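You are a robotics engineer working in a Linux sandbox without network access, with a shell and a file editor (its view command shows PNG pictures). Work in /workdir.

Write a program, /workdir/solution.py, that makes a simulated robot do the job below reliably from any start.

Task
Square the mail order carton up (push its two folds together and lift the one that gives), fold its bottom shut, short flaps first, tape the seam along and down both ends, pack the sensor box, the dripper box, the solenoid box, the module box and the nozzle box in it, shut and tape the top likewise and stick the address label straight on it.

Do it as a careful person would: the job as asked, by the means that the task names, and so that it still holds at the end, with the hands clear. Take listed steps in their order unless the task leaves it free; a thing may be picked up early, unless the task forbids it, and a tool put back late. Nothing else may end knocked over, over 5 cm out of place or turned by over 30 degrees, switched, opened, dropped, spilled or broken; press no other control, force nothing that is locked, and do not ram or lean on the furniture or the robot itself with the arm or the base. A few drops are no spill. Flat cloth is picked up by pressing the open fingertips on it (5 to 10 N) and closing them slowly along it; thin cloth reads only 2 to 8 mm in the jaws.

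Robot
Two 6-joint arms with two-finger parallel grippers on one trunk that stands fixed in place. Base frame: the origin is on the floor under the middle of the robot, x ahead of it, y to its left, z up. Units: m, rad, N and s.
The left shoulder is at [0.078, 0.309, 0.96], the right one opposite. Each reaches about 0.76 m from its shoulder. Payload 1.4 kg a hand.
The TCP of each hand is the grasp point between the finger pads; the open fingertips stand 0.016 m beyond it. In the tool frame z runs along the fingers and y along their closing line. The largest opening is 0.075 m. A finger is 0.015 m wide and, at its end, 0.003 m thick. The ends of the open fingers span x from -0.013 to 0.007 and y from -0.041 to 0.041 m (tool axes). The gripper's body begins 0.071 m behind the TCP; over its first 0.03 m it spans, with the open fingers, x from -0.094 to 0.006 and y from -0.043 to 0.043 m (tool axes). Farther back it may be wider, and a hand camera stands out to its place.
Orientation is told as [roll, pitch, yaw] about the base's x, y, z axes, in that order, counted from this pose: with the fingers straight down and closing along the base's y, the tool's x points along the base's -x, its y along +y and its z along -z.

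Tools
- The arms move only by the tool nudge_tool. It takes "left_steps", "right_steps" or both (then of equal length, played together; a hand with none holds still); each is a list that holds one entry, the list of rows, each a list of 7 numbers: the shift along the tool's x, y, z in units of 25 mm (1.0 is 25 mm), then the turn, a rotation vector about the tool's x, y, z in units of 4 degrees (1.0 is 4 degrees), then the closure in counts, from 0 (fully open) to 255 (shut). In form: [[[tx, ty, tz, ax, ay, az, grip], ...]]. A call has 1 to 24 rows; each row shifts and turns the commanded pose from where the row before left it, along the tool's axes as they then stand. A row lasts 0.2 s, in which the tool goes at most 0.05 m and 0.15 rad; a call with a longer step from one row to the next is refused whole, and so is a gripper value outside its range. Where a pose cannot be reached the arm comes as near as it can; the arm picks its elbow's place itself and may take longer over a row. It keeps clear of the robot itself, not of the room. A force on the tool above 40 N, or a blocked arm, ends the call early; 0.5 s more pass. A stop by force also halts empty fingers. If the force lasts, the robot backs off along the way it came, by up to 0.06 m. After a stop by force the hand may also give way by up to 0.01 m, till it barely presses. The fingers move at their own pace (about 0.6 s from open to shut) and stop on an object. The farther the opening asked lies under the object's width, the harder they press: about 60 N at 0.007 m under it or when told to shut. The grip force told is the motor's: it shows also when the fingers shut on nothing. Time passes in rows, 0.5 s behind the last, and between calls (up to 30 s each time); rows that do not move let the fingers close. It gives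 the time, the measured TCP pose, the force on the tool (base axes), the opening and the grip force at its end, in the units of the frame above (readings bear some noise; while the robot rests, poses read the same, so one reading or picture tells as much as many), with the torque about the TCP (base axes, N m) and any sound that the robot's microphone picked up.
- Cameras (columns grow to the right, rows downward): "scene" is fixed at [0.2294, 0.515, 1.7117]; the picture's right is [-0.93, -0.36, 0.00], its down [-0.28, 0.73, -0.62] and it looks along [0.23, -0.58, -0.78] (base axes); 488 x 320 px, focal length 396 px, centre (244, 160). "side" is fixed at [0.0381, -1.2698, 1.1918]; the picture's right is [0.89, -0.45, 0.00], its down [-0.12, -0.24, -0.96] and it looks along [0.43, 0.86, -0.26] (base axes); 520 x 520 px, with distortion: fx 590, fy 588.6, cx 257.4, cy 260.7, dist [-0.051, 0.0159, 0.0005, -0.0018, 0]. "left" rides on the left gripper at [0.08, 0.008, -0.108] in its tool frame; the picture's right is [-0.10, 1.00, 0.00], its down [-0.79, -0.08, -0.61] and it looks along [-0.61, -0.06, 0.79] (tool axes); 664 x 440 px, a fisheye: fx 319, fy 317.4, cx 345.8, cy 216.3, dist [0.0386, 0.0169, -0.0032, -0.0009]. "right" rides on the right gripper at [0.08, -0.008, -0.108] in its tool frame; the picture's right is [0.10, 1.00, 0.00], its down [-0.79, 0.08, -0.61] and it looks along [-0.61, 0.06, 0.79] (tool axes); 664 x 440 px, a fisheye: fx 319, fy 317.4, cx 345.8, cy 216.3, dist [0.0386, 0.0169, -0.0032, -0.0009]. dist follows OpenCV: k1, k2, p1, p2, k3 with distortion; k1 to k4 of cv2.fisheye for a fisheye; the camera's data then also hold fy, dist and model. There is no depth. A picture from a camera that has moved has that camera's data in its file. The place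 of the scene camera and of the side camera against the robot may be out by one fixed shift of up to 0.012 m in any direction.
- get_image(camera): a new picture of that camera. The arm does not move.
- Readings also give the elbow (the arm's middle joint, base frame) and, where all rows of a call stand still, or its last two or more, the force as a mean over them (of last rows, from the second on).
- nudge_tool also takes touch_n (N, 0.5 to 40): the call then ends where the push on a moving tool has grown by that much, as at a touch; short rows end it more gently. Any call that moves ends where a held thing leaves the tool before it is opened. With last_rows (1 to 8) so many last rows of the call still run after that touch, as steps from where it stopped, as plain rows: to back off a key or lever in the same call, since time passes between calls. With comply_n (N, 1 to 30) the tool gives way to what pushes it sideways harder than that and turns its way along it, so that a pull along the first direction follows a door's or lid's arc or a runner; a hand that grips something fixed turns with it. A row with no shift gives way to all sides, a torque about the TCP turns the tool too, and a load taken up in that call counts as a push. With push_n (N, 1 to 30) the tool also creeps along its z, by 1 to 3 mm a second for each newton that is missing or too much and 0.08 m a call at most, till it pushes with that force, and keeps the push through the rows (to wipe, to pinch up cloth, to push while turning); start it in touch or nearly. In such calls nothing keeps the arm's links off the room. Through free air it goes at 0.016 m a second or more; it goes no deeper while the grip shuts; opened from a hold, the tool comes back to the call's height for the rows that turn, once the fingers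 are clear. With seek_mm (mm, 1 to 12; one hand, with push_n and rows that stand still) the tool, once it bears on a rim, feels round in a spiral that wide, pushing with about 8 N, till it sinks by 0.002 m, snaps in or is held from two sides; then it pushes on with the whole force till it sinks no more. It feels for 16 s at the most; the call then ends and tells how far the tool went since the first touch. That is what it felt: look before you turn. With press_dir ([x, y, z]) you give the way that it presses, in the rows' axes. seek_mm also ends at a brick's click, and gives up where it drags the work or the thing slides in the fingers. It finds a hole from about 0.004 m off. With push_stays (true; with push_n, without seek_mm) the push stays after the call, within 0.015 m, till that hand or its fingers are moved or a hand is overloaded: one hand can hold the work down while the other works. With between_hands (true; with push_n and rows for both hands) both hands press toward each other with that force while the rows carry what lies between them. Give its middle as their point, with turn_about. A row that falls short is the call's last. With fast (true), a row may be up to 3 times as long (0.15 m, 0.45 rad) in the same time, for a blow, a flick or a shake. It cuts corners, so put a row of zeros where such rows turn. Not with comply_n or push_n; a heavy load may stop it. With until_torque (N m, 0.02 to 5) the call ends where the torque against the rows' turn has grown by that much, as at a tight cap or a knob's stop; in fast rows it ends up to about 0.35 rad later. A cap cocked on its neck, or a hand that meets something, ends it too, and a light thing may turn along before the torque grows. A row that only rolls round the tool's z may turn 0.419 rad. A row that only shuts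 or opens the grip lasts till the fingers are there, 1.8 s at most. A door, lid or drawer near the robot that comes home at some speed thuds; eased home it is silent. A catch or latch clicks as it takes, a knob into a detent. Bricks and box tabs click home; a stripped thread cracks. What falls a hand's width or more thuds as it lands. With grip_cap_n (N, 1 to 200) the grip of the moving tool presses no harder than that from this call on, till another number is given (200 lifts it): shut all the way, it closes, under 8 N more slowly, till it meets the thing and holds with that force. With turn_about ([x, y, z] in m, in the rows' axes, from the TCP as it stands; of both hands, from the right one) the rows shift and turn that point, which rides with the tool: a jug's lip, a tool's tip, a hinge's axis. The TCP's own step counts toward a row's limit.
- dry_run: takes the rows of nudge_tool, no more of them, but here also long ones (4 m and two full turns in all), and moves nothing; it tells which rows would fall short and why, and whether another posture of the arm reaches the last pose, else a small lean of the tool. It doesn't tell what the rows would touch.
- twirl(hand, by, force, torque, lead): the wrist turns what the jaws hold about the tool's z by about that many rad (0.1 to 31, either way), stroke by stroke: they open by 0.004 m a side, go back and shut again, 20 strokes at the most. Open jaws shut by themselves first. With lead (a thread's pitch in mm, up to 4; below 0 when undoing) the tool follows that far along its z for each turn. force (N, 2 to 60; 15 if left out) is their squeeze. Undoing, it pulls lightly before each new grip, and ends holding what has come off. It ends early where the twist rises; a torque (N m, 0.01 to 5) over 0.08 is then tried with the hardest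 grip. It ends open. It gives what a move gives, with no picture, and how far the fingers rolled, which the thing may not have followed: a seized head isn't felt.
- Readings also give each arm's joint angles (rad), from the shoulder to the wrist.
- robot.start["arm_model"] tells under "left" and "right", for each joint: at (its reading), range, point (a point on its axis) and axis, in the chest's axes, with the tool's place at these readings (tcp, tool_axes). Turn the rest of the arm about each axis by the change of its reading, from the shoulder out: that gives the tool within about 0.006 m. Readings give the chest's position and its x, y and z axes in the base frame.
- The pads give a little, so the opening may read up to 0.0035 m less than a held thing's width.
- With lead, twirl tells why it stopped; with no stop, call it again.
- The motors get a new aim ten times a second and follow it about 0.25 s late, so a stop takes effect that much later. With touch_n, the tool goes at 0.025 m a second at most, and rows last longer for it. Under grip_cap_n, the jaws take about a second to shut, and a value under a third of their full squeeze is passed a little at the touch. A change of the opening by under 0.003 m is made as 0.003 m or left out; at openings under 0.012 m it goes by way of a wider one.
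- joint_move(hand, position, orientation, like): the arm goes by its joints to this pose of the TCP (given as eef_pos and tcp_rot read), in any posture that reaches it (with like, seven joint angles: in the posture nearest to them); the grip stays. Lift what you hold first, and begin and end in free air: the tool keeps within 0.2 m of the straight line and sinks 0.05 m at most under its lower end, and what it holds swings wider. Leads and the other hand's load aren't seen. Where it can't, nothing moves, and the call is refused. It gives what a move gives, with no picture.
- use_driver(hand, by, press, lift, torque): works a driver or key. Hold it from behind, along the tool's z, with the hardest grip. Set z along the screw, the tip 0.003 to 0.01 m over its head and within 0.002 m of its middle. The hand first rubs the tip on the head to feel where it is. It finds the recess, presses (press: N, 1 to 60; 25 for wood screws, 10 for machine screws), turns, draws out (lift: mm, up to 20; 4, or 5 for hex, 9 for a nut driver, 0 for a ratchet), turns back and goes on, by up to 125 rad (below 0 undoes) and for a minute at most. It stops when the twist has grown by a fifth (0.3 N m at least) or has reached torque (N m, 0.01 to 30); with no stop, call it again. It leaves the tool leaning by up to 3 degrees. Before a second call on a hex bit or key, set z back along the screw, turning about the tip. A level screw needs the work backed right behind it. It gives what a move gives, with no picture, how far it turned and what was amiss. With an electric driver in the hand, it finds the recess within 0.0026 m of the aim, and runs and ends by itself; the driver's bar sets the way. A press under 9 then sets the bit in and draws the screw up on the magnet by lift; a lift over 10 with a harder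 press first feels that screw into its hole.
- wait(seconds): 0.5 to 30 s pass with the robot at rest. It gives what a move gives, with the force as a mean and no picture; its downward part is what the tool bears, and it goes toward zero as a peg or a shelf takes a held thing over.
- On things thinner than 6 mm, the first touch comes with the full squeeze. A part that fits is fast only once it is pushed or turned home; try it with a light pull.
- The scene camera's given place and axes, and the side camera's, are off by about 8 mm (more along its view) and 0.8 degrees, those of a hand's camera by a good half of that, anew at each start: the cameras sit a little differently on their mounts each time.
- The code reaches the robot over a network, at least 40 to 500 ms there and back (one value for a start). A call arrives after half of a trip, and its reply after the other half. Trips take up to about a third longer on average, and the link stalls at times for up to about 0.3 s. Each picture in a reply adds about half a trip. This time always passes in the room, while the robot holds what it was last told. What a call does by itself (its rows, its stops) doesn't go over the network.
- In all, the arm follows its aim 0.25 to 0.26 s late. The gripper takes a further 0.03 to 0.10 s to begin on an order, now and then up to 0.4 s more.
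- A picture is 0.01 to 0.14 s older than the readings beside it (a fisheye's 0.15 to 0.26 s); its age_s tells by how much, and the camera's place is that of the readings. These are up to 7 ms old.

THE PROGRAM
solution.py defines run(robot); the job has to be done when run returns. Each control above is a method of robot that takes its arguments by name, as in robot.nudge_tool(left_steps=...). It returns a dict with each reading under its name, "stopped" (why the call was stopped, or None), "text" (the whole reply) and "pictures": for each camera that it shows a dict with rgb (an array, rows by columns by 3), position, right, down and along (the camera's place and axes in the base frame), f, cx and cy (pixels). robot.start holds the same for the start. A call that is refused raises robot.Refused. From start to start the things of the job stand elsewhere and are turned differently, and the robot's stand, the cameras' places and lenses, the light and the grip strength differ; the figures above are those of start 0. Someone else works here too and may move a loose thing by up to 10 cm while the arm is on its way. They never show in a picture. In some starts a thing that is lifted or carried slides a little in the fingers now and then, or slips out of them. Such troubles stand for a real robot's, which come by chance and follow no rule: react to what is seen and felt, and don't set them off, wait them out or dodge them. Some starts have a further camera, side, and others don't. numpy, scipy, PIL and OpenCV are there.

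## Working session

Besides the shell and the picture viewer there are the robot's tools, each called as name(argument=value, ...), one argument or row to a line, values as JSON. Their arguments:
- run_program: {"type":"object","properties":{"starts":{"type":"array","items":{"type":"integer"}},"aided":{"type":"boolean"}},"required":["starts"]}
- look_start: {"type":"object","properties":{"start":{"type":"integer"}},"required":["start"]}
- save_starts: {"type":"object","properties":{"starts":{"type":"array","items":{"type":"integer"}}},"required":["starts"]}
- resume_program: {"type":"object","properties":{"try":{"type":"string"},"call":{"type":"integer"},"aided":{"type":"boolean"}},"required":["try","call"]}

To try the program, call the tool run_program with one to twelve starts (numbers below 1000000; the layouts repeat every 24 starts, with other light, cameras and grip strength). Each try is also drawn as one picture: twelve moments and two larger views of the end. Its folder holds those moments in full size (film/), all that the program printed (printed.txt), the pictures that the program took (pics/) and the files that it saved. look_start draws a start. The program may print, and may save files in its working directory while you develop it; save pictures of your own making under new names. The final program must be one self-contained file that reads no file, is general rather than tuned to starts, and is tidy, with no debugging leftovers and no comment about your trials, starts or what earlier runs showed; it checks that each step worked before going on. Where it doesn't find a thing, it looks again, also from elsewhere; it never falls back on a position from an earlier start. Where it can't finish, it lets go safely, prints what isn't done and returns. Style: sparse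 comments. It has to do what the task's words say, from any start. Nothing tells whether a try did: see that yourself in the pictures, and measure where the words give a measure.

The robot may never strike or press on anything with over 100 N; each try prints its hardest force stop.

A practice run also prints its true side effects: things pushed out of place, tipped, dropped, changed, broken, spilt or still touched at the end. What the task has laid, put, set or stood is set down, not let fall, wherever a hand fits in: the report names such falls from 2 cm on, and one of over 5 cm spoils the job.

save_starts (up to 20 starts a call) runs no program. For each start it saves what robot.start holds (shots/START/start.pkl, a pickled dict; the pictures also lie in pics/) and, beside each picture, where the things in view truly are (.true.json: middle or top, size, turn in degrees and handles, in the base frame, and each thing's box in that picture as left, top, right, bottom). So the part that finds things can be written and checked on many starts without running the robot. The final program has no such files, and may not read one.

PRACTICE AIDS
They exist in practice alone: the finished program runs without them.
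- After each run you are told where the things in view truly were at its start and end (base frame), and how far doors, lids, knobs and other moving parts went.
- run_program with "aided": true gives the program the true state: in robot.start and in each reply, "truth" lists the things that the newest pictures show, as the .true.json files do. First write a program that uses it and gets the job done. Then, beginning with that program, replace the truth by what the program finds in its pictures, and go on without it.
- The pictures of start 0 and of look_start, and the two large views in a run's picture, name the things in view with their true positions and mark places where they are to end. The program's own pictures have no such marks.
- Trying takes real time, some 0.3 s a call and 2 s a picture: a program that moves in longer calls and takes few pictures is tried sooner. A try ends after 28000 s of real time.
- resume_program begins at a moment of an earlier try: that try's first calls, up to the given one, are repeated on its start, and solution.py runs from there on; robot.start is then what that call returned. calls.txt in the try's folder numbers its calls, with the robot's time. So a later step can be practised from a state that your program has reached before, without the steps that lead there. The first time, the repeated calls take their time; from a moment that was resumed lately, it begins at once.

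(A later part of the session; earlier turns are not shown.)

```bash
cd /workdir && sed -n 1,200p src/job.py
```

```text
# ---------------------------------------------------------------- the job
GUN_BALLS = np.array([[0.04 + 0.03 * math.cos(a), 0.007 + 0.03 * math.sin(a), 0, 0.03] for a in np.arange(6) * math.pi / 3]
                     + [[0.138, -0.044, z, 0.018] for z in (-0.012, 0.012)] + [[0.105, -0.03, 0, 0.026]]
                     + [[x, -0.017, 0, 0.017] for x in (-0.14, -0.11, -0.08, -0.05, -0.02)])
ROLLER, ROLLER_R = np.array([0.143, -0.051, 0]), 0.011
FLOOR = TABLE + 2 * CARD
# where the boxes go: from the carton's middle away from the left arm and to the left, and on which other box
SLOTS = {"module": (0.088, 0.033, None), "nozzle": (0.003, 0.033, None), "sensor": (0.071, -0.033, None),
         "dripper": (0.073, -0.033, "sensor"), "solenoid": (0.081, 0.033, "module")}
# where the carton stands for each part of the job: x, y and the heading of its seam
SHORT_FLAPS, TAPING, TIPPING, PACKING = (0.46, -0.14, -60 * D2R), (0.46, -0.14, -35 * D2R), (0.48, -0.1, 0), (0.425, -0.03, -42 * D2R)


def standing(place):
    """An open carton that stands upright at a place."""
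    M = pose([*place[:2], TABLE + CARD / 2 + HIGH_LONG], rz(place[2] - math.pi / 2) @ ry(-math.pi / 2))
    return Carton(M @ pose([0, 0, -WIDE / 2 - CARD / 2]), math.pi / 2, [[math.pi / 2] * 4, [0] * 4])


def floor_frame(carton):
    """Frame on the floor of the open carton, x along it and away from the left arm."""
    M = carton.middle
    return pose([*M[:2, 3], FLOOR], rz(wrap(math.atan2(M[1, 1], M[0, 1]) + 0.7, math.pi) - 0.7))


def end_walls(F):
    return [(F @ pose([end * (LONG / 2 + 0.1), 0, 0]), np.array([0.1, 0.1, up])) for end, up in ((-1, 0.215), (1, 0.183))]


def over_slot(F, T):
    """Where the tool last stops on its way down to these poses in the carton."""
    along, _, high = np.moveaxis((inv(F) @ T)[..., :3, 3], -1, 0)
    return pose(np.multiply.outer(0.25 * np.minimum(0.055 - along, 0), F[:3, 0]) + np.multiply.outer(np.maximum(0.025, 0.063 - high), EZ)) @ T


def arc(length, turn):
    return pose((length * np.sinc(turn / 2 / math.pi))[:, None] * rz(turn / 2)[..., 0], rz(turn))


def gun_grasp(tilt, flip):
    return pose(GUN_GRIP, frame(ry(-np.asarray(tilt, float)) @ -EZ, y=flip * EY))


GUN_GRIP, GUN_TILTS = np.array([-0.07, -0.017, 0]), np.arange(0, 61, 10) * D2R
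GUN_GRASPS, TAPING_GRASP = gun_grasp(GUN_TILTS, 1), gun_grasp(0.1, -1)


class Job(Eyes, Aided):
    def __init__(self, link):
        super().__init__(link)
        self.home = self.gun_spot = self.grasp = None
        self.cleared, self.gun_home, self.labelled, self.unsure = False, False, False, False
        self.long_flaps_shut, self.given_up = False, False
        self.strips, self.drift, self.ramp = 0, 0.0, 0.55

    @property
    def taped(self):
        return self.carton.taped if self.carton else 0

    def flat_plan(self):
        """How far to push the flat carton sideways, then ahead and round, so that both hands can work on it."""
        M = self.carton.middle
        yaw = math.atan2(M[1, 0], M[0, 0])
        side, ahead, turn = grid(np.arange(-24, 25, 2) / 100, np.arange(25) / 100, np.arange(-50, 31, 4) * D2R + 2 * D2R)
        moves = pose(np.outer(side, EY)) @ arc(ahead, turn)
        front = M @ moves @ inv(M) @ self.carton.T
        x, y = front[:, 0, 3], front[:, 1, 3]
        off = (np.maximum(0.535 + 0.5 * np.maximum(y + 0.25, 0) - x, 0) + np.maximum(x - 0.57, 0) + np.maximum(-0.28 - y, 0)
               + np.maximum(y + 0.19, 0) + 0.15 * np.maximum(np.abs(yaw + turn + 0.15) - 0.1, 0))
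        cost = 10 * off + np.abs(side) + np.abs(ahead) + 0.12 * (side != 0) + 0.12 * (ahead != 0) + 9 * (0.11 * np.abs(turn) > np.abs(ahead) + 1e-6)
        nearest = M[0, 3] + side * M[0, 1] - (HIGH_LONG + FLAP) * M[0, 0] - 0.14 * abs(M[0, 1])
        cost += 100 * np.maximum(0.225 - nearest, 0) * (ahead != 0)
        best = np.argsort(cost)[:600]
        rim = grid((-1, 0, 1), np.linspace(-1, 1, 7), (0,)).T * [HIGH_LONG + FLAP, (LONG + WIDE) / 2, 0] + [0, 0, 0.02]
        rim = np.vstack([rim, [[-0.04, -0.26, 0.03], [-0.06, -0.31, 0.05]]])
        ends = M @ moves[best]
        room = box_distance(rim @ np.swapaxes(ends[:, :3, :3], 1, 2) + ends[:, None, :3, 3], self.fixed(("table", *SLOTS))).min(-1)
        k = best[np.argmin(cost[best] + 20 * np.maximum(0.025 - room, 0))]
        return side[k], ahead[k], turn[k]

    def push_flat(self, contacts, normal, moves):
        """Pushes the flat carton by fingertips at points of its rim through moves, all given in its middle's frame."""
        c, M = self.carton, self.carton.middle
        frames = M @ np.concatenate([moves[:1], moves[:1], moves, moves[-1:]])
        back, up = np.r_[0.03, 0.02, [0] * len(moves), 0.02], np.r_[0.04, [0.003] * (len(moves) + 1), 0.03]
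        states = [c.but(T=F @ inv(M) @ c.T) for F in frames]
        ways, partner = {}, None
        for arm, point in contacts.items():
            tips = [np.r_[apply(F, point - b * normal)[:2], TABLE + u] for F, b, u in zip(frames, back, up)]
            normals = unit(frames[:, :3, :3] @ normal - 2 * EZ)
            ways[arm] = self.tip_way(arm, tips, normals, states, range(12), partner, "pushing the flat carton")
            partner = arm.solve(ways[arm])[0]
        self.reach_both({arm: way[0] for arm, way in ways.items()}, 0)
        self.confirm(*ways)
        self.follow({arm: way[1] for arm, way in ways.items()}, 0.06)
        self.refine(*ways, within=0.002)
        self.follow({arm: way[2:-1] for arm, way in ways.items()}, 0.06)
        self.follow({arm: pose(np.clip(arm.goal - arm.T, -0.02, 0.02)[:3, 3] * [1, 1, 0]) @ arm.goal for arm in ways}, 0.04)
        self.follow({arm: way[-1] for arm, way in ways.items()}, 0.08)
        self.carton = states[-1]
        self.see_carton()

    def place_flat(self, side, ahead, turn):
        print('flat', self.carton.T[:2, 3], side, ahead, turn / D2R)  #dev
        if side:
            normal, stroke = np.sign(side) * EY, np.linspace(0, min(abs(side), 0.1), 3)
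            self.push_flat({self.arms[int(side > 0)]: -normal * (LONG + WIDE + CARD) / 2}, normal, pose(np.outer(stroke, normal)))
        else:
            t = np.linspace(0, 1, 4)
            self.push_flat({arm: 0.14 * arm.side * EY - (HIGH_LONG + FLAP) * EX for arm in self.arms}, EX, arc(ahead * t, turn * t))

    def pin_way(self):
        """Poses of the left fingertips from above the table to the ledge that the flat carton's lower layer has at its near rim."""
        c, yaw = self.carton, math.atan2(*self.carton.T[1::-1, 0])
        steps = [[-0.06, 0, 0.055], *([0.002 - s, 0, 0.0085 + 0.55 * s] for s in (0.04, 0.022, 0.009, -0.009))]
        heading, lean, roll = grid(np.arange(-60, 21, 10), np.arange(35, 66, 5), np.arange(-120, 121, 15)) * D2R
        A = aimed(yaw + heading, lean, roll)
        options = tip_pose(apply(c.T, np.array([-HIGH_LONG - FLAP, -0.025, -CARD / 2]) + steps), A[:, None])
        opened = [box for a in (40, 90, 125) for box in c.but(shear=a * D2R).boxes(without=(0, 4, 8, 9, 10, 11))]
        cost = 4 * np.abs(A[:, 2, 0]) + np.abs(heading) + 3 * np.abs(lean - 0.95)
        return options[self.choose(self.left, options, self.fixed(("table",)), opened, 0, False, cost, "holding the lower layer")]

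    def pin_layer(self, way):
        """Comes down at a slant onto the lower layer's ledge, making up for its errors as it goes, and bears down on that."""
        L, off = self.left, np.zeros(3)
        trace = lambda tag: print('     ', tag, (apply(inv(self.carton.T), L.tip) * 1e3 + [137, 25, 1.75]).round(1), (apply(inv(self.carton.T), apply(T, TIP * EZ)) * 1e3 + [137, 25, 1.75]).round(1))  #dev
        for T in way[1:]:
            self.follow({L: pose(off) @ T}, 0.025, hold=2)
            off += apply(T, TIP * EZ) - L.tip
            trace('in')  #dev
        for force in (6, 11, 16):
            L.push = -force * EZ
            self.settle(L, hold=1)
            trace(force)  #dev
            if force == 6 and not 0.0025 < L.tip[2] - TABLE < 0.0073:
                raise Failed("the left fingertips have missed the lower layer")

    def fold_way(self, angles, radii, offs, partner):
        """Poses of the open right hand whose lower finger is under the right wall at these angles."""
        c, (table, *rest) = self.carton, self.fixed()
        tips = apply(c.T, (rx(-angles) @ np.c_[0 * offs, -radii, -offs][..., None])[..., 0] + [-0.022, -LONG / 2, CARD / 2])
        tips[:, 2] = np.maximum(tips[:, 2], TABLE + 0.003)
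        heading, lean, roll = grid(np.arange(30, 101, 5), np.arange(40, 81, 5), np.arange(60, 106, 15)) * D2R
        A = aimed(heading, lean, roll)
        options = tip_pose(tips, c.T[:3, :3] @ A[:, None]) @ pose(0.0375 * EY)
        ramp = np.arctan2(-A[:, 2, 2], A[:, 1, 2])
        k = self.choose(self.right, options, rest, [table], 0.075, partner, 3 * np.abs(ramp - self.ramp) + np.abs(roll - 1.4), "lifting the fold")
        print('ramp', (np.array([ramp[k], heading[k], lean[k], roll[k]]) / D2R).round())  #dev
        return options[k]

    def square(self):
        """Pushes the flat carton's right fold toward the left hand, which holds its lower layer, and lifts it up and over."""
        L, R, c = self.left, self.right, self.carton
        C, pin = c.T, self.pin_way()
        # the right wall's angle, the fingertip's place along and off it, and how hard it pushes
        angle, radius, off, push = np.array([
            (2, 0.195, -0.05, 0), (2, 0.19, 0.006, 0), (2, 0.165, 0.006, 3), (2, 0.145, 0.006, 6), (12, 0.145, 0.006, 6), (25, 0.148, 0.006, 6),
            (40, 0.15, 0.006, 4), (55, 0.145, 0.006, 2), *((a, 0.135, CARD, 0) for a in (75, 95, 115, 127, 138, 115, 95, 80))]).T
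        way = self.fold_way(angle * D2R, radius, off, L.solve(pin[-1])[0])
        self.reach_both({L: pin[0], R: way[0]}, {L: 0, R: 0.075})
        self.confirm(L, R)
        self.follow({R: way[1]}, 0.06)
        self.refine(R)
        self.pin_layer(pin)
        held, inward = L.tip, unit((pin[-1] - way[2])[:3, 3] * [1, 1, 0])
        for k in range(1, len(way) - 3):
            R.push, L.push = push[k] * inward - 2 * EZ * (k < 4), -0.5 * push[k] * inward - 16 * EZ
            self.follow({R: way[k], L: L.goal}, 0.04 if k < 8 else 0.08, hold=0)
            self.carton = c.but(shear=min(angle[k], 90) * D2R)
            print('      lift', angle[k], ((R.T - R.goal)[:3, 3] @ C[:3, :3] * 1e3).round(), ((L.tip - held) @ C[:3, :3] * 1e3).round(), R.force, L.force)  #dev
            self.aid_lift(k, way, pin)  #dev
            if norm(L.tip - held) > 0.025 or (k > 6 and R.miss > 0.045):
                raise Failed("the fold doesn't give")
        self.link.wait(seconds=8)
        self.follow({R: way[-3:]}, 0.08, hold=0)
        L.push = R.push = None
        self.follow({L: [pose(0.004 * EZ) @ L.goal, pin[1], pin[0]], R: pose(-0.05 * C[:3, 1]) @ way[-1]}, 0.08)
        self.see_carton()

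    def pinch(self, arm, force):
        arm.holds = "carton"
        self.jaws({arm: 0}, grip_cap_n=force)

    def tumble(self, end, yaw, target):
        """Frames of the lying carton's middle as this end is raised and it comes to stand at a new place."""
        c = self.carton
        M = c.middle
        now = math.atan2(*((1 - 2 * end) * M[1::-1, 0]))
        start = pose(M[:3, 3], rz(now))
        corners = np.vstack([apply(inv(start) @ P, h * grid(*[(-1, 1)] * 3).T) for P, h in c.boxes()])
        frames, angles = [], np.array([0, 3, 15, 30, 45, 62, 78, 90, 90])
        for t, angle, lift in zip((0, 0.1, 0.4, 0.7, 0.9, 1, 1, 1, 1), angles, (0, 0.025, 0.02, 0.018, 0.018, 0.018, 0.018, 0.02, 0)):
            A = rz(now + wrap(yaw - now) * min(t, angle / 70)) @ ry(angle * D2R)
            frames.append(pose([*(M[:2, 3] * (1 - t) + np.array(target) * t), TABLE + lift - (corners @ A[2]).min()], A))
        return np.array(frames)

    def stand_up(self, end, yaw, target):
        L, c = self.left, self.carton
```

```bash
cd /workdir && cat src/arm.py
```

```text
# ---------------------------------------------------------------- arms
LEADS = np.array([[0.0] * 6, [0.006, 0.025, 0.017, 0.022, 0.018, 0.016], [-0.006, -0.028, -0.027, -0.023, -0.018, -0.016]])
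FINE = np.array([0.0015, 0.0015, 0.002, 0.003, 0.004, 0.006])
STIFF = np.array([80.0, 80.0, 80.0, 10.0, 10.0, 10.0])
# calibration: joint zeros, camera mount, sag per N m, gear play, arm mount
CAL_MEAN = np.r_[np.zeros(12), 0, 0.0004, 0.0004, 0.008, 0.012, 0, -0.003, -0.001, -0.0006, -0.0013, -0.0017, -0.0015,
                 0, 0, -0.003, -0.002, -0.015, 0]
CAL_SIGMA = np.r_[0.008, 0.02, 0.025, 0.05, 0.035, 0.06, [0.003] * 3, [0.005] * 3, 1e-4, 0.0008, 0.001, 0.002, 0.003,
                  1e-4, [0.0007] * 6, [0.012] * 2, 0.005, 0.004, 0.008, 0.002]
# spheres (x, y, z, radius) that fill a finger, counted from its pad, and the rest of the hand
FINGER = np.array([[0, 0.002, 0.012, 0.004], [-0.003, 0.003, -0.002, 0.007], [-0.008, 0.006, -0.02, 0.011],
                   [-0.014, 0.008, -0.037, 0.014], [-0.009, 0.011, -0.055, 0.014], [-0.036, 0.008, -0.052, 0.015],
                   [-0.06, 0.006, -0.058, 0.012], [-0.084, 0.004, -0.061, 0.010]])
FINGER_HULL = np.array([[x, y * w, -0.074] for x, w in ((0.005, 0.024), (-0.094, 0.01)) for y in (-1, 1)])
PALM = np.array([[x, y, -0.083, 0.02] for x in (-0.012, -0.044, -0.076) for y in (-0.026, 0.026)]
                + [[-0.044, 0, z, 0.033] for z in (-0.11, -0.14, -0.172)]
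                + [[0.01, 0, -0.13, 0.01], [0.045, 0, -0.128, 0.01], [0.088, 0, -0.122, 0.02]])
TRUNK = [(pose([0.045, 0, 0.865]), np.array([0.13, 0.425, 0.045])), (pose([-0.04, 0, 1.3]), np.array([0.05, 0.05, 0.45]))]


def camera_mount(hand):
    s = SIDE[hand]
    along = unit([-0.609, -0.0595 * s, 0.791])
    return pose([0.0797, 0.0083 * s, -0.108], frame(along, x=[-0.0975 * s, 0.9952, 0.0005]))


def load_torques(points, axes, at, force):
    return (np.cross(axes, at[..., None, :] - points) * force).sum(-1)


def weight_torques(hand, q, load=None):
    """Joint torques from the arm's own weight and from a held load (mass, place in the tool's frame)."""
    pts, axes, T = chain(hand, q)
    p1, p2, p3, p4 = np.moveaxis(pts, -2, 0)[1:5]
    parts = [(1, (p1 + p2) / 2, 1.0), (2, p2 * 0.55 + p3 * 0.45, 1.0), (3, (p3 + p4) / 2, 0.45), (4, p4, 0.4),
             (5, p4 + T[..., :3, 2] * 0.07, 0.65)]
    if load:
        parts.append((5, T[..., :3, 3] + T[..., :3, :3] @ load[1], load[0]))
    return sum(load_torques(pts, axes, p, -9.81 * m * EZ) * (np.arange(6) <= j) for j, p, m in parts)


def arm_mount(hand, cal):
    base = pose([0.06, 0.3 * SIDE[hand], 0.92])
    return base @ small(cal[24:30]) @ inv(base)


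def true_pose(hand, cal, q, tau, play):
    return arm_mount(hand, cal) @ fk(hand, q + cal[:6] + cal[12:18] * tau + cal[18:24] * play)


class Arm:
    def __init__(self, hand):
        self.hand, self.side = hand, SIDE[hand]
        self.base = np.array([0.06, 0.3 * self.side, 0.96])
        self.cal = CAL_MEAN.copy()
        self.grip, self.gap = 0.0, 0.075
        self.load = self.push = self.holds = self.held = None
        self.point = TIP * EZ
        self.q = self.q_cmd = self.wanted = self.goal = None
        self.synced = False
        self.play, self.way = np.zeros(6), np.zeros(6, int)
        self.leads = LEADS.copy()
        self.force = np.zeros(3)

    def read(self, reply):
        q = joints_of(self.hand, reply[self.hand + "_joint angles"])
        if self.q is not None:
            self.play = np.clip(self.play + (q - self.q) / 0.004, -1, 1)
        self.q = q
        self.gap = reply[self.hand + "_finger_gap"]
        self.force = np.array(reply[self.hand + "_contact_force"])

    def state(self):
        return self.q, weight_torques(self.hand, self.q, self.load) + self.push_torques(self.q), self.play

    def push_torques(self, q):
        if self.push is None:
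            return 0.0
        pts, axes, T = chain(self.hand, q)
        return load_torques(pts, axes, T[..., :3, 3] + T[..., :3, :3] @ self.point, -self.push)

    def at(self, q):
        return true_pose(self.hand, self.cal, q, weight_torques(self.hand, q, self.load), 0.0)

    @property
    def T(self):
        return true_pose(self.hand, self.cal, *self.state())

    @property
    def tip(self):
        return apply(self.T, TIP * EZ)

    @property
    def mount(self):
        return camera_mount(self.hand) @ small(self.cal[6:12])

    def release(self):
        self.load = self.holds = self.held = None

    def heading(self, p):
        return math.atan2(p[1] - self.base[1], p[0] - self.base[0])

    def solve(self, T):
        """Joint readings at which the tool truly has this pose, and their margin to the limits."""
        q, stretch = ik(self.hand, inv(arm_mount(self.hand, self.cal)) @ T)
        q = q - self.cal[:6] - self.cal[12:18] * (weight_torques(self.hand, q, self.load) + self.push_torques(q))
        return q, np.minimum(np.minimum(q - Q_LO, Q_HI - q).min(-1), 8 * (stretch - 0.004))

    def body(self, q, gap=None):
        """Centres and radii of spheres that fill the arm and what it holds; the fingertips come first."""
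        pts, axes, T = chain(self.hand, q + self.cal[:6] + self.cal[12:18] * weight_torques(self.hand, q, self.load))
        finger = FINGER + [0, (self.gap if gap is None else gap) / 2, 0, 0]
        local = [np.stack([finger, finger * [1, -1, 1, 1]], 1).reshape(-1, 4), PALM]
        local = np.vstack(local + ([] if self.held is None else [self.held]))
        p1, p2, p3, p4 = np.moveaxis(pts, -2, 0)[1:5]
        knee = p2 + FORE_UP * unit(np.cross(p3 - p2, axes[..., 1, :]))
        links = [(p4 - 0.062 * axes[..., 4, :], 0.042), (p3, 0.046), (p2, 0.056), (knee, 0.046)]
        links += [(p3 + (knee - p3) * t, 0.032) for t in (0.2, 0.4, 0.6, 0.8)]
        links += [(p1 + (p2 - p1) * t, 0.045) for t in (0.25, 0.5, 0.75)]
        centres = np.concatenate([local[:, :3] @ np.swapaxes(T[..., :3, :3], -1, -2) + T[..., None, :3, 3],
                                  np.stack([p for p, _ in links], -2)], -2)
        return apply(arm_mount(self.hand, self.cal), centres), np.r_[local[:, 3], [r for _, r in links]]

    def sag(self, q):
        return (weight_torques(self.hand, q, self.load) - weight_torques(self.hand, q) + self.push_torques(q)) / STIFF

    def commands(self, qs):
        """Motor aims that lead the wanted joint path by the friction's lag and by the give under load and push."""
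        qs = np.array(qs)
        leads, here = [], self.q
        for q in qs:
            moves = np.abs(q - here) > FINE
            self.way = np.where(moves, np.sign(q - here), self.way).astype(int)
            here = np.where(moves, q, here)
            leads.append(self.leads[self.way, np.arange(6)])
        self.wanted = qs[-1]
        return np.clip(qs + leads - self.sag(qs), Q_LO + 0.005, Q_HI - 0.005)

    def learn(self, gain):
        """Corrects the leads by what a move through free air has left over."""
        self.leads[self.way, np.arange(6)] += gain * np.clip(self.wanted - self.q, -0.02, 0.02)
        self.leads = np.clip(self.leads, LEADS - 0.025, LEADS + 0.025)

    @property
    def astray(self):
        return bool(np.any(np.array(apart(fk(self.hand, self.wanted), fk(self.hand, self.q))) > [0.017, 0.06]))

    @property
    def miss(self):
        return norm(apply(self.T, self.point) - apply(self.goal, self.point))


def closure(gap):
    return float(np.clip(255 * (1 - gap / 0.075), 0, 255))


def between_joints(a, b, t):
    return a + (b - a) * t


def box_distance(points, boxes):
    """Signed distance from points to the nearest of the boxes, given as pairs of pose and half sizes."""
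    nearest = np.full(points.shape[:-1], 1.0)
    for T, half in boxes:
        d = np.abs((points - T[:3, 3]) @ T[:3, :3]) - half
        nearest = np.minimum(nearest, norm(np.maximum(d, 0)) + np.minimum(d.max(-1), 0))
    return nearest


class Robot:
    """Moves both arms along paths of true tool poses."""

    def __init__(self, link):
        self.link = link
        self.left, self.right = Arm("left"), Arm("right")
        self.arms = (self.left, self.right)
        self.rng = np.random.default_rng(0)
        self.snapped = False
        self.read(link.start)

    def other(self, arm):
        return self.right if arm is self.left else self.left

    def read(self, reply):
        for arm in self.arms:
            arm.read(reply)
        self.snapped |= "snap" in reply.get("text", "")
        return reply

    def sync(self, arm):
        """Sets the motors' aim to where the arm is."""
        arm.push, arm.wanted = None, np.clip(arm.q, Q_LO + 0.01, Q_HI - 0.01)
        T = fk(arm.hand, arm.wanted - arm.sag(arm.wanted))
        angles = Rot.from_matrix(T[:3, :3] @ DOWN).as_euler("xyz")
        try:
            self.read(self.link.joint_move(hand=arm.hand, position=T[:3, 3].tolist(), orientation=angles.tolist()))
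            arm.q_cmd, arm.synced = ik(arm.hand, T)[0], True
        except self.link.Refused:
            print('   sync refused')  #dev
            arm.q_cmd, arm.synced = arm.q, False
        arm.goal = arm.T

    def play(self, paths, hold=1, grips=None):
        """Plays joint paths of equal length, one entry a row."""
        aims = {arm: np.vstack([arm.q_cmd, arm.commands(qs)]) for arm, qs in paths.items()}
        count = len(next(iter(aims.values())))
        parts = np.ones(count - 1)
        for arm, qs in aims.items():
            T = fk(arm.hand, qs)
            D = inv(T[:-1]) @ T[1:]
            parts = np.maximum(parts, np.ceil(np.maximum(norm(D[:, :3, 3]) / 0.044, norm(logr(D[:, :3, :3])) / 0.13)))
        at = np.r_[np.concatenate([i + np.arange(n) / n for i, n in enumerate(parts)]), [count - 1] * (hold + 1)]
        rows = {}
        for arm, qs in aims.items():
            aims[arm] = np.array([np.interp(at, np.arange(count), joint) for joint in qs.T]).T
            T = fk(arm.hand, aims[arm])
            D = inv(T[:-1]) @ T[1:]
            rows[arm] = np.c_[D[:, :3, 3] / 0.025, logr(D[:, :3, :3]) / (4 * D2R), np.full(len(D), arm.grip)]
            if grips and arm in grips:
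                rows[arm][-hold - 2:, 6] = arm.grip = closure(grips[arm])
        for k in range(0, len(at) - 1, 24):
            reply = self.read(self.link.nudge_tool(**{a.hand + "_steps": [rows[a][k:k + 24].tolist()] for a in rows}))
            for arm in rows:
                arm.q_cmd = aims[arm][k + 1:k + 25][-1]
            if reply["stopped"] or "short" in reply["text"]:
                print("stopped:", reply["stopped"], [l[:200] for l in reply["text"].split("\n") if "short" in l], [(a.hand, a.q.round(2), a.force) for a in rows])  #dev
                for arm in self.arms:
                    self.sync(arm)
                raise Failed("a move was stopped")

    def follow(self, ways, speed=0.12, hold=1, grips=None):
        """Moves through tool poses on straight lines; two hands go through their lists in step."""
        ways = {arm: [arm.goal, *np.reshape(w, (-1, 4, 4))] for arm, w in ways.items()}
        poses = {arm: [] for arm in ways}
        for i in range(1, max(len(w) for w in ways.values())):
            legs = {arm: (w[min(i, len(w)) - 1], w[min(i, len(w) - 1)]) for arm, w in ways.items()}
            n = max(1, *(math.ceil(max(d, a / 4) / speed / 0.2 - 0.1) for d, a in (apart(*g) for g in legs.values())))
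            for arm, (A, B) in legs.items():
                poses[arm] += [between(A, B, (k + 1) / n) for k in range(n)]
        paths = {}
        for arm, w in poses.items():
            paths[arm], margin = arm.solve(np.array(w))
            if margin.min() < -0.2:
                raise Failed("a pose is out of the %s arm's reach" % arm.hand)
            if margin.min() < 0: print('   reach', arm.hand, margin.min().round(2), paths[arm][margin.argmin()])  #dev
        for arm, w in ways.items():
            arm.goal = w[-1]
        return self.play(paths, hold, grips)

    def settle(self, *arms, hold=2):
        """Takes up what is left between the tools and their goals."""
        return self.play({arm: [arm.solve(arm.goal)[0]] for arm in arms}, hold)

    def realign(self, arm):
        """Clears what the motors' aim has strayed by."""
        print('   astray', self.link.n, arm.hand, np.round(apart(fk(arm.hand, arm.wanted), fk(arm.hand, arm.q)), 3), arm.wanted - arm.q, arm.force)  #dev
        goal = arm.goal
        self.sync(arm)
        arm.goal = goal

    def refine(self, *arms, within=0.0015):
        """Brings tools that touch nothing close to their goals."""
        for _ in range(3):
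            arms = [arm for arm in arms if arm.miss > within]
            if not arms:
                break
            for arm in arms:
                if arm.astray:
                    self.realign(arm)
                else:
                    arm.learn(0.8)
            self.settle(*arms, hold=1)

    def jaws(self, gaps, **options):
        for arm, gap in gaps.items():
            arm.grip = closure(gap)
        self.read(self.link.nudge_tool(**{a.hand + "_steps": [[[0.0] * 6 + [a.grip]] * 2] for a in gaps}, **options))

    def rooms(self, arm, q, avoid, touch=(), gap=None, partner=True):
        """Room between each sphere of the arm and the boxes to avoid, those that its fingertips may touch, and the other arm."""
        centres, radii = arm.body(q, gap)
        far = box_distance(centres, avoid)
        if len(avoid):
            hand = centres[..., :-11, :]
            own = np.minimum(norm(hand - arm.base + 0.01 * EZ) - 0.078, norm(hand[..., None, :] - centres[..., None, -3:, :]).min(-1) - 0.04)
            far[..., :-11] = np.minimum(far[..., :-11], own)
            far[..., :-3] = np.minimum(far[..., :-3], box_distance(centres[..., :-3, :], TRUNK))
        far[..., 4:] = np.minimum(far[..., 4:], box_distance(centres[..., 4:, :], touch) + 0.006)
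        if partner is not False:
            other = self.other(arm)
            spots, size = other.body(other.q if partner is True else partner)
            d = (centres ** 2).sum(-1)[..., None] + (spots ** 2).sum(-1) - 2 * centres @ spots.T
            far = np.minimum(far, (np.sqrt(np.maximum(d, 0)) - size).min(-1) - 0.01)
        return far - radii

    def clearance(self, arm, q, avoid, touch=(), gap=None, partner=True):
        return self.rooms(arm, q, avoid, touch, gap, partner).min(-1)

    def rate(self, arm, options, avoid, touch=(), gap=None, partner=True, keep=600, cost=0.0):
        """Scores rows of tool poses by their worst joint margin and room; 1 is ample, below 0 won't do."""
        q, margin = arm.solve(options)
        score = np.minimum(margin.min(-1) / 0.2, 1)
        best = np.argsort(cost - score)[:keep]
        best = best[score[best] > -0.5]
        room = np.full(len(score), -9.0)
        room[best] = self.clearance(arm, q[best], avoid, touch, gap, partner).min(-1) / 0.015
        return np.where(score > -0.5, np.minimum(score, room), score - 9)

    def choose(self, arm, options, avoid, touch=(), gap=None, partner=True, cost=0.0, what="a move"):
        score = self.rate(arm, options, avoid, touch, gap, partner, cost=cost)
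        k = np.argmax(score - cost - 10 * (score < -0.3))
        if score[k] < 0.6: print('   tight', what, arm.hand, score[k].round(2), arm.solve(options[k])[1].min().round(2))  #dev
        if score[k] < -0.3:
            raise Failed("the %s arm has no posture for %s" % (arm.hand, what))
        return k

    def thread(self, arm, options, avoid, touch, gap, partner=None, cost=0.0, what="a move"):
        """Picks one tool pose for each waypoint, so that all have room and each lies near the one before."""
        layers = []
        for k, poses in enumerate(options):
            score = self.rate(arm, poses[:, None], avoid[k], touch[k], gap, False if partner is None else partner[k], 900)
            price = np.broadcast_to(cost, options.shape[:2])[k] + 2 * (1 - score) ** 2
            best = np.argsort(price)[:400]
            q, total, back = arm.solve(poses[best])[0], price[best], None
            if layers:
                step = ((q[:, None] - layers[-1][1]) ** 2).sum(-1)
                sums = layers[-1][2] + 2 * step + 4 * step ** 2
                total, back = total + sums.min(1), sums.argmin(1)
            layers.append((best, q, total, back, score[best]))
        i, way, worst = layers[-1][2].argmin(), [], 1.0
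        for poses, (best, _, _, back, score) in zip(options[::-1], layers[::-1]):
            way.append(poses[best[i]])
            worst, i = min(worst, score[i]), i if back is None else back[i]
        if worst < 0.3: print('   tight', what, arm.hand, round(worst, 2))  #dev
        if worst < -0.4:
            raise Failed("the %s arm has no posture for %s" % (arm.hand, what))
        return np.array(way[::-1])

    def route(self, arm, end, avoid, gap):
        """Joint waypoints to the end that keep clear of things, from two trees grown toward each other."""
        ends = np.array([arm.q, end])
        own = self.rooms(arm, ends, avoid, gap=gap)
        if own[1].min() < -0.008:
            raise Failed("the %s arm's place is taken" % arm.hand)

        def advance(a, b):
            qs = a + (b - a) * np.linspace(0, 1, 3 + int(np.abs(b - a).max() / 0.05))[:, None]
            near = np.abs(qs[:, None] - ends).max(-1)[..., None]
            need = np.minimum(room, (np.minimum(own, room) - 0.003 + 0.05 * near).min(1))
            blocked = np.flatnonzero(np.any(self.rooms(arm, qs, avoid, gap=gap) < need, 1))
            return (b, True) if not len(blocked) else (qs[max(0, blocked[0] - 2)], False)

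        def extend(tree, q):
            parent = min(tree, key=lambda node: norm(node[-1] - q))
            q, arrived = advance(parent[-1], q)
            if arrived or norm(q - parent[-1]) > 0.05:
                tree.append(parent + [q])
                return tree[-1], arrived
            return parent, False

        for room in (0.025, 0.016, 0.009, 0.003):
            if advance(*ends)[1]:
                return [end]
            trees = [[[q]] for q in ends]
            for i in range(300):
                side = i % 2
                q = between_joints(ends[side], ends[1 - side], self.rng.random() ** 2)
                q = q + self.rng.normal(size=6) * [0.3, 0.4, 0.4, 0.4, 0.3, 0.3] + [0, -0.3, 0, 0, 0, 0]
                first = extend(trees[side], np.clip(q, Q_LO + 0.1, Q_HI - 0.1))[0]
                second, met = extend(trees[1 - side], first[-1])
                if met:
                    path = (first + second[-2::-1])[::1 - 2 * side]
                    for _ in range(40):
                        (j, s), (k, t) = (divmod(x, 1) for x in np.sort(self.rng.random(2)) * (len(path) - 1))
                        j, k = int(j), int(k)
                        a, b = between_joints(*path[j:j + 2], s), between_joints(*path[k:k + 2], t)
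                        if k > j and advance(a, b)[1]:
                            path = path[:j + 1] + [a, b] + path[k + 1:]
                    return path[1:]
        raise Failed("the %s arm finds no free way" % arm.hand)

    def go(self, arm, T, avoid, gap=None, hold=1):
        """Moves to a tool pose by the joints, round whatever is in the way, the slower the nearer."""
        if arm.astray:
            self.realign(arm)
        end = np.clip(arm.solve(T)[0], Q_LO + 0.02, Q_HI - 0.02)
        early = gap is not None and self.clearance(arm, arm.q, avoid, gap=gap) > 0.008
        corners = np.array([arm.q] + self.route(arm, end, avoid, gap if early else arm.gap))
        if early:
            arm.grip = closure(gap)
        path = np.vstack([*(np.linspace(a, b, 1 + int(norm(b - a) / 0.04), endpoint=False) for a, b in zip(corners, corners[1:])), end])
        pace = np.clip(0.04 + 2.2 * self.clearance(arm, path[1:], avoid), 0.06, 0.14)
        rows = np.r_[0, np.cumsum(np.abs(np.diff(path, axis=0)).max(-1) / pace + 1e-6)]
        at = np.linspace(0, rows[-1], math.ceil(rows[-1]) + 1)[1:]
        arm.goal = T
        self.play({arm: np.array([np.interp(at, rows, joint) for joint in path.T]).T}, hold, None if gap is None else {arm: gap})
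        if arm.astray:
            self.realign(arm)
            self.settle(arm)
```

```bash
cd /workdir && cat src/base.py src/carton.py; sed -n 112,150p tmp/src_ctx12/job.py
```

```text
import collections
import itertools
import math

import cv2
import numpy as np
from scipy.optimize import least_squares
from scipy.spatial.transform import Rotation as Rot

D2R = math.pi / 180
EX, EY, EZ = np.eye(3)
DOWN = np.diag([-1.0, 1.0, -1.0])


class Failed(Exception):
    pass


def norm(v):
    return np.linalg.norm(v, axis=-1)


def unit(v):
    v = np.asarray(v, float)
    return v / norm(v)[..., None]


def rotv(v):
    return cv2.Rodrigues(np.asarray(v, float))[0]


def logr(R):
    return Rot.from_matrix(R).as_rotvec()


def turn(axis, angle):
    angle = np.asarray(angle, float)
    R = np.zeros(angle.shape + (3, 3))
    i, j = (axis + 1) % 3, (axis + 2) % 3
    R[..., axis, axis] = 1
    R[..., i, i] = R[..., j, j] = np.cos(angle)
    R[..., j, i] = np.sin(angle)
    R[..., i, j] = -R[..., j, i]
    return R


def rx(a):
    return turn(0, a)


def ry(a):
    return turn(1, a)


def rz(a):
    return turn(2, a)


def pose(p, R=np.eye(3)):
    p = np.asarray(p, float)
    T = np.zeros(np.broadcast_shapes(p.shape[:-1], R.shape[:-2]) + (4, 4))
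    T[..., :3, :3], T[..., :3, 3], T[..., 3, 3] = R, p, 1
    return T


def inv(T):
    R = np.swapaxes(T[..., :3, :3], -1, -2)
    return pose(-(R @ T[..., :3, 3:])[..., 0], R)


def apply(T, p):
    return np.asarray(p, float) @ T[:3, :3].T + T[:3, 3]


def small(x):
    return pose(x[:3], rotv(x[3:6]))


def between(A, B, t):
    return pose(A[:3, 3] + (B[:3, 3] - A[:3, 3]) * t, A[:3, :3] @ rotv(logr(A[:3, :3].T @ B[:3, :3]) * t))


def apart(A, B):
    return norm(A[:3, 3] - B[:3, 3]), norm(logr(A[:3, :3].T @ B[:3, :3]))


def wrap(a, period=2 * math.pi):
    return (a + period / 2) % period - period / 2


def grid(*axes):
    return np.array(list(itertools.product(*axes)), float).T


# ---------------------------------------------------------------- the carton's shape
TABLE = 0.74
LONG, WIDE, CARD = 0.24, 0.17, 0.0035
HIGH_LONG, HIGH_SHORT, FLAP, SLOT = 0.0505, 0.047, 0.0865, 0.002
WALLS = ("front", "right", "back", "left")  #dev
FLAT = 2 * D2R


def wall_frames(shear):
    """Wall frames in the carton's frame: x from bottom to top, z inward, origin on the card's mid-plane."""
    c, s = math.cos(shear), math.sin(shear)
    corners = np.array([[0, LONG / 2, 0], [0, -LONG / 2, 0], [0, -LONG / 2 - WIDE * c, WIDE * s],
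                        [0, LONG / 2 - WIDE * c, WIDE * s]]) + [0, 0, CARD / 2]
    frames = []
    for i, turn in enumerate((0, -shear, math.pi, math.pi - shear)):
        R = rx(turn)
        frames.append(pose((corners[i] + corners[(i + 1) % 4]) / 2 - R[:, 2] * CARD / 2, R))
    return frames


def carton_plates(T, shear, bottom, top):
    """Poses and half sizes of the four walls, the four bottom flaps and the four top flaps."""
    poses, halves = [None] * 12, [None] * 12
    for i, W in enumerate(wall_frames(shear)):
        W = T @ W
        high, half = (HIGH_SHORT, WIDE / 2) if i % 2 else (HIGH_LONG, LONG / 2)
        poses[i], halves[i] = W, (high, half, CARD / 2)
        for k, end, angle in ((4, -1, bottom[i]), (8, 1, top[i])):
            R = ry(-end * angle)
            poses[k + i] = W @ pose(np.array([end * high, 0, 0]) + end * FLAP / 2 * R[:, 0], R)
            halves[k + i] = (FLAP / 2, half - SLOT, CARD / 2)
    return np.array(poses), np.array(halves)


class Carton:
    """Its frame lies in the front wall: x runs from bottom to top, y along the seams, z toward the back wall."""

    def __init__(self, T, shear=FLAT, flaps=np.zeros((2, 4)), taped=0):
        self.T, self.shear, self.flaps, self.taped = T, shear, np.array(flaps, float), taped
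        self.flaps[:taped] = math.pi / 2

    def but(self, **changes):
        return Carton(**{**vars(self), **changes})

    def plates(self):
        return carton_plates(self.T, self.shear, *self.flaps)

    def boxes(self, without=()):
        return [box for i, box in enumerate(zip(*self.plates())) if i not in without]

    @property
    def middle(self):
        return self.T @ pose([0, -WIDE / 2 * math.cos(self.shear), CARD / 2 + WIDE / 2 * math.sin(self.shear)])

    def folded(self, end, walls, angle):
        flaps = self.flaps.copy()
        flaps[end, list(walls)] = angle
        return self.but(flaps=flaps)

    def on_flap(self, end, wall, radius, along=0.0, off=0.0):
        """A point on the outer face of a flap, counted from its crease."""
        return apply(self.plates()[0][4 + 4 * end + wall], [(2 * end - 1) * (radius - FLAP / 2), along, -CARD / 2 - off])

    @property
    def upper(self):
        return int(self.T[2, 0] > 0)

    @property
    def stands(self):
        return bool(abs(self.T[2, 0]) > 0.7)

    def toppled(self):
        """The carton as it would rest after falling over each of its four lower edges."""
        corners = np.vstack([apply(P, half * grid(*[(-1, 1)] * 3).T) for P, half in self.boxes()])
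        for way in (sign * unit(axis * [1, 1, 0]) for axis in self.T[:3, :3].T if abs(axis[2]) < 0.7 for sign in (-1, 1)):
            edge = pose((corners @ way).max() * way + TABLE * EZ)
            yield self.but(T=edge @ pose(np.zeros(3), rotv(np.cross(EZ, way) * math.pi / 2)) @ inv(edge) @ self.T)

    def moved(self, M):
        self.T = M @ self.T
            self.push_flat({arm: 0.14 * arm.side * EY - (HIGH_LONG + FLAP) * EX for arm in self.arms}, EX, arc(ahead * t, turn * t))

    def pin_way(self):
        """Poses of the left fingertips that find the table, the flat carton's near rim and the ledge of its lower layer."""
        c, yaw = self.carton, math.atan2(*self.carton.T[1::-1, 0])
        steps = [[-0.035, 0, 0.05], [-0.018, 0, 0.014], [-0.014, 0, 0.002], [0, 0, 0.002], [0.013, 0, 0]]
        heading, lean, roll = grid(np.arange(-60, 21, 10), np.arange(35, 66, 5), np.arange(-120, 121, 15)) * D2R
        A = aimed(yaw + heading, lean, roll)
        options = tip_pose(apply(c.T, np.array([-HIGH_LONG - FLAP, -0.025, -CARD / 2]) + steps), A[:, None])
        opened = [box for a in (40, 90, 125) for box in c.but(shear=a * D2R).boxes(without=(0, 4, 8, 9, 10, 11))]
        cost = 4 * np.abs(A[:, 2, 0]) + np.abs(heading) + 3 * np.abs(lean - 0.95)
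        return options[self.choose(self.left, options, self.fixed(("table",)), opened, 0, False, cost, "holding the lower layer")]

    def pin_layer(self, way):
        """Feels for the table and then for the lower layer's ledge, and bears down on that."""
        L = self.left
        L.push = -4 * EZ
        self.follow({L: way[2]}, 0.03, hold=2)
        floor = L.tip[2]
        L.push = -2 * EZ
        self.follow({L: way[3]}, 0.02)
        L.push = None
        self.follow({L: pose((floor - TABLE + self.ledge) * EZ) @ way[4]}, 0.01)
        L.push = -4 * EZ
        self.settle(L)
        step = L.tip[2] - floor
        print('pin', round(floor - TABLE, 4), round(step, 4), self.ledge, (apply(inv(self.carton.T), L.tip) * 1e3).round())  #dev
        if not 0.0018 < step < 0.0075:
            self.ledge += 0.0015 * np.sign(0.004 - step)
            raise Failed("the left fingertips have missed the lower layer")
        for force in (8, 12, 16):
            L.push = -force * EZ
            self.settle(L, hold=1)

    def square(self):
        """Pushes the flat carton's right fold toward the left hand, which holds its lower layer, and lifts it up and over."""
        L, R, c = self.left, self.right, self.carton
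        C, pin = c.T, self.pin_way()
        table, *rest = self.fixed()
```

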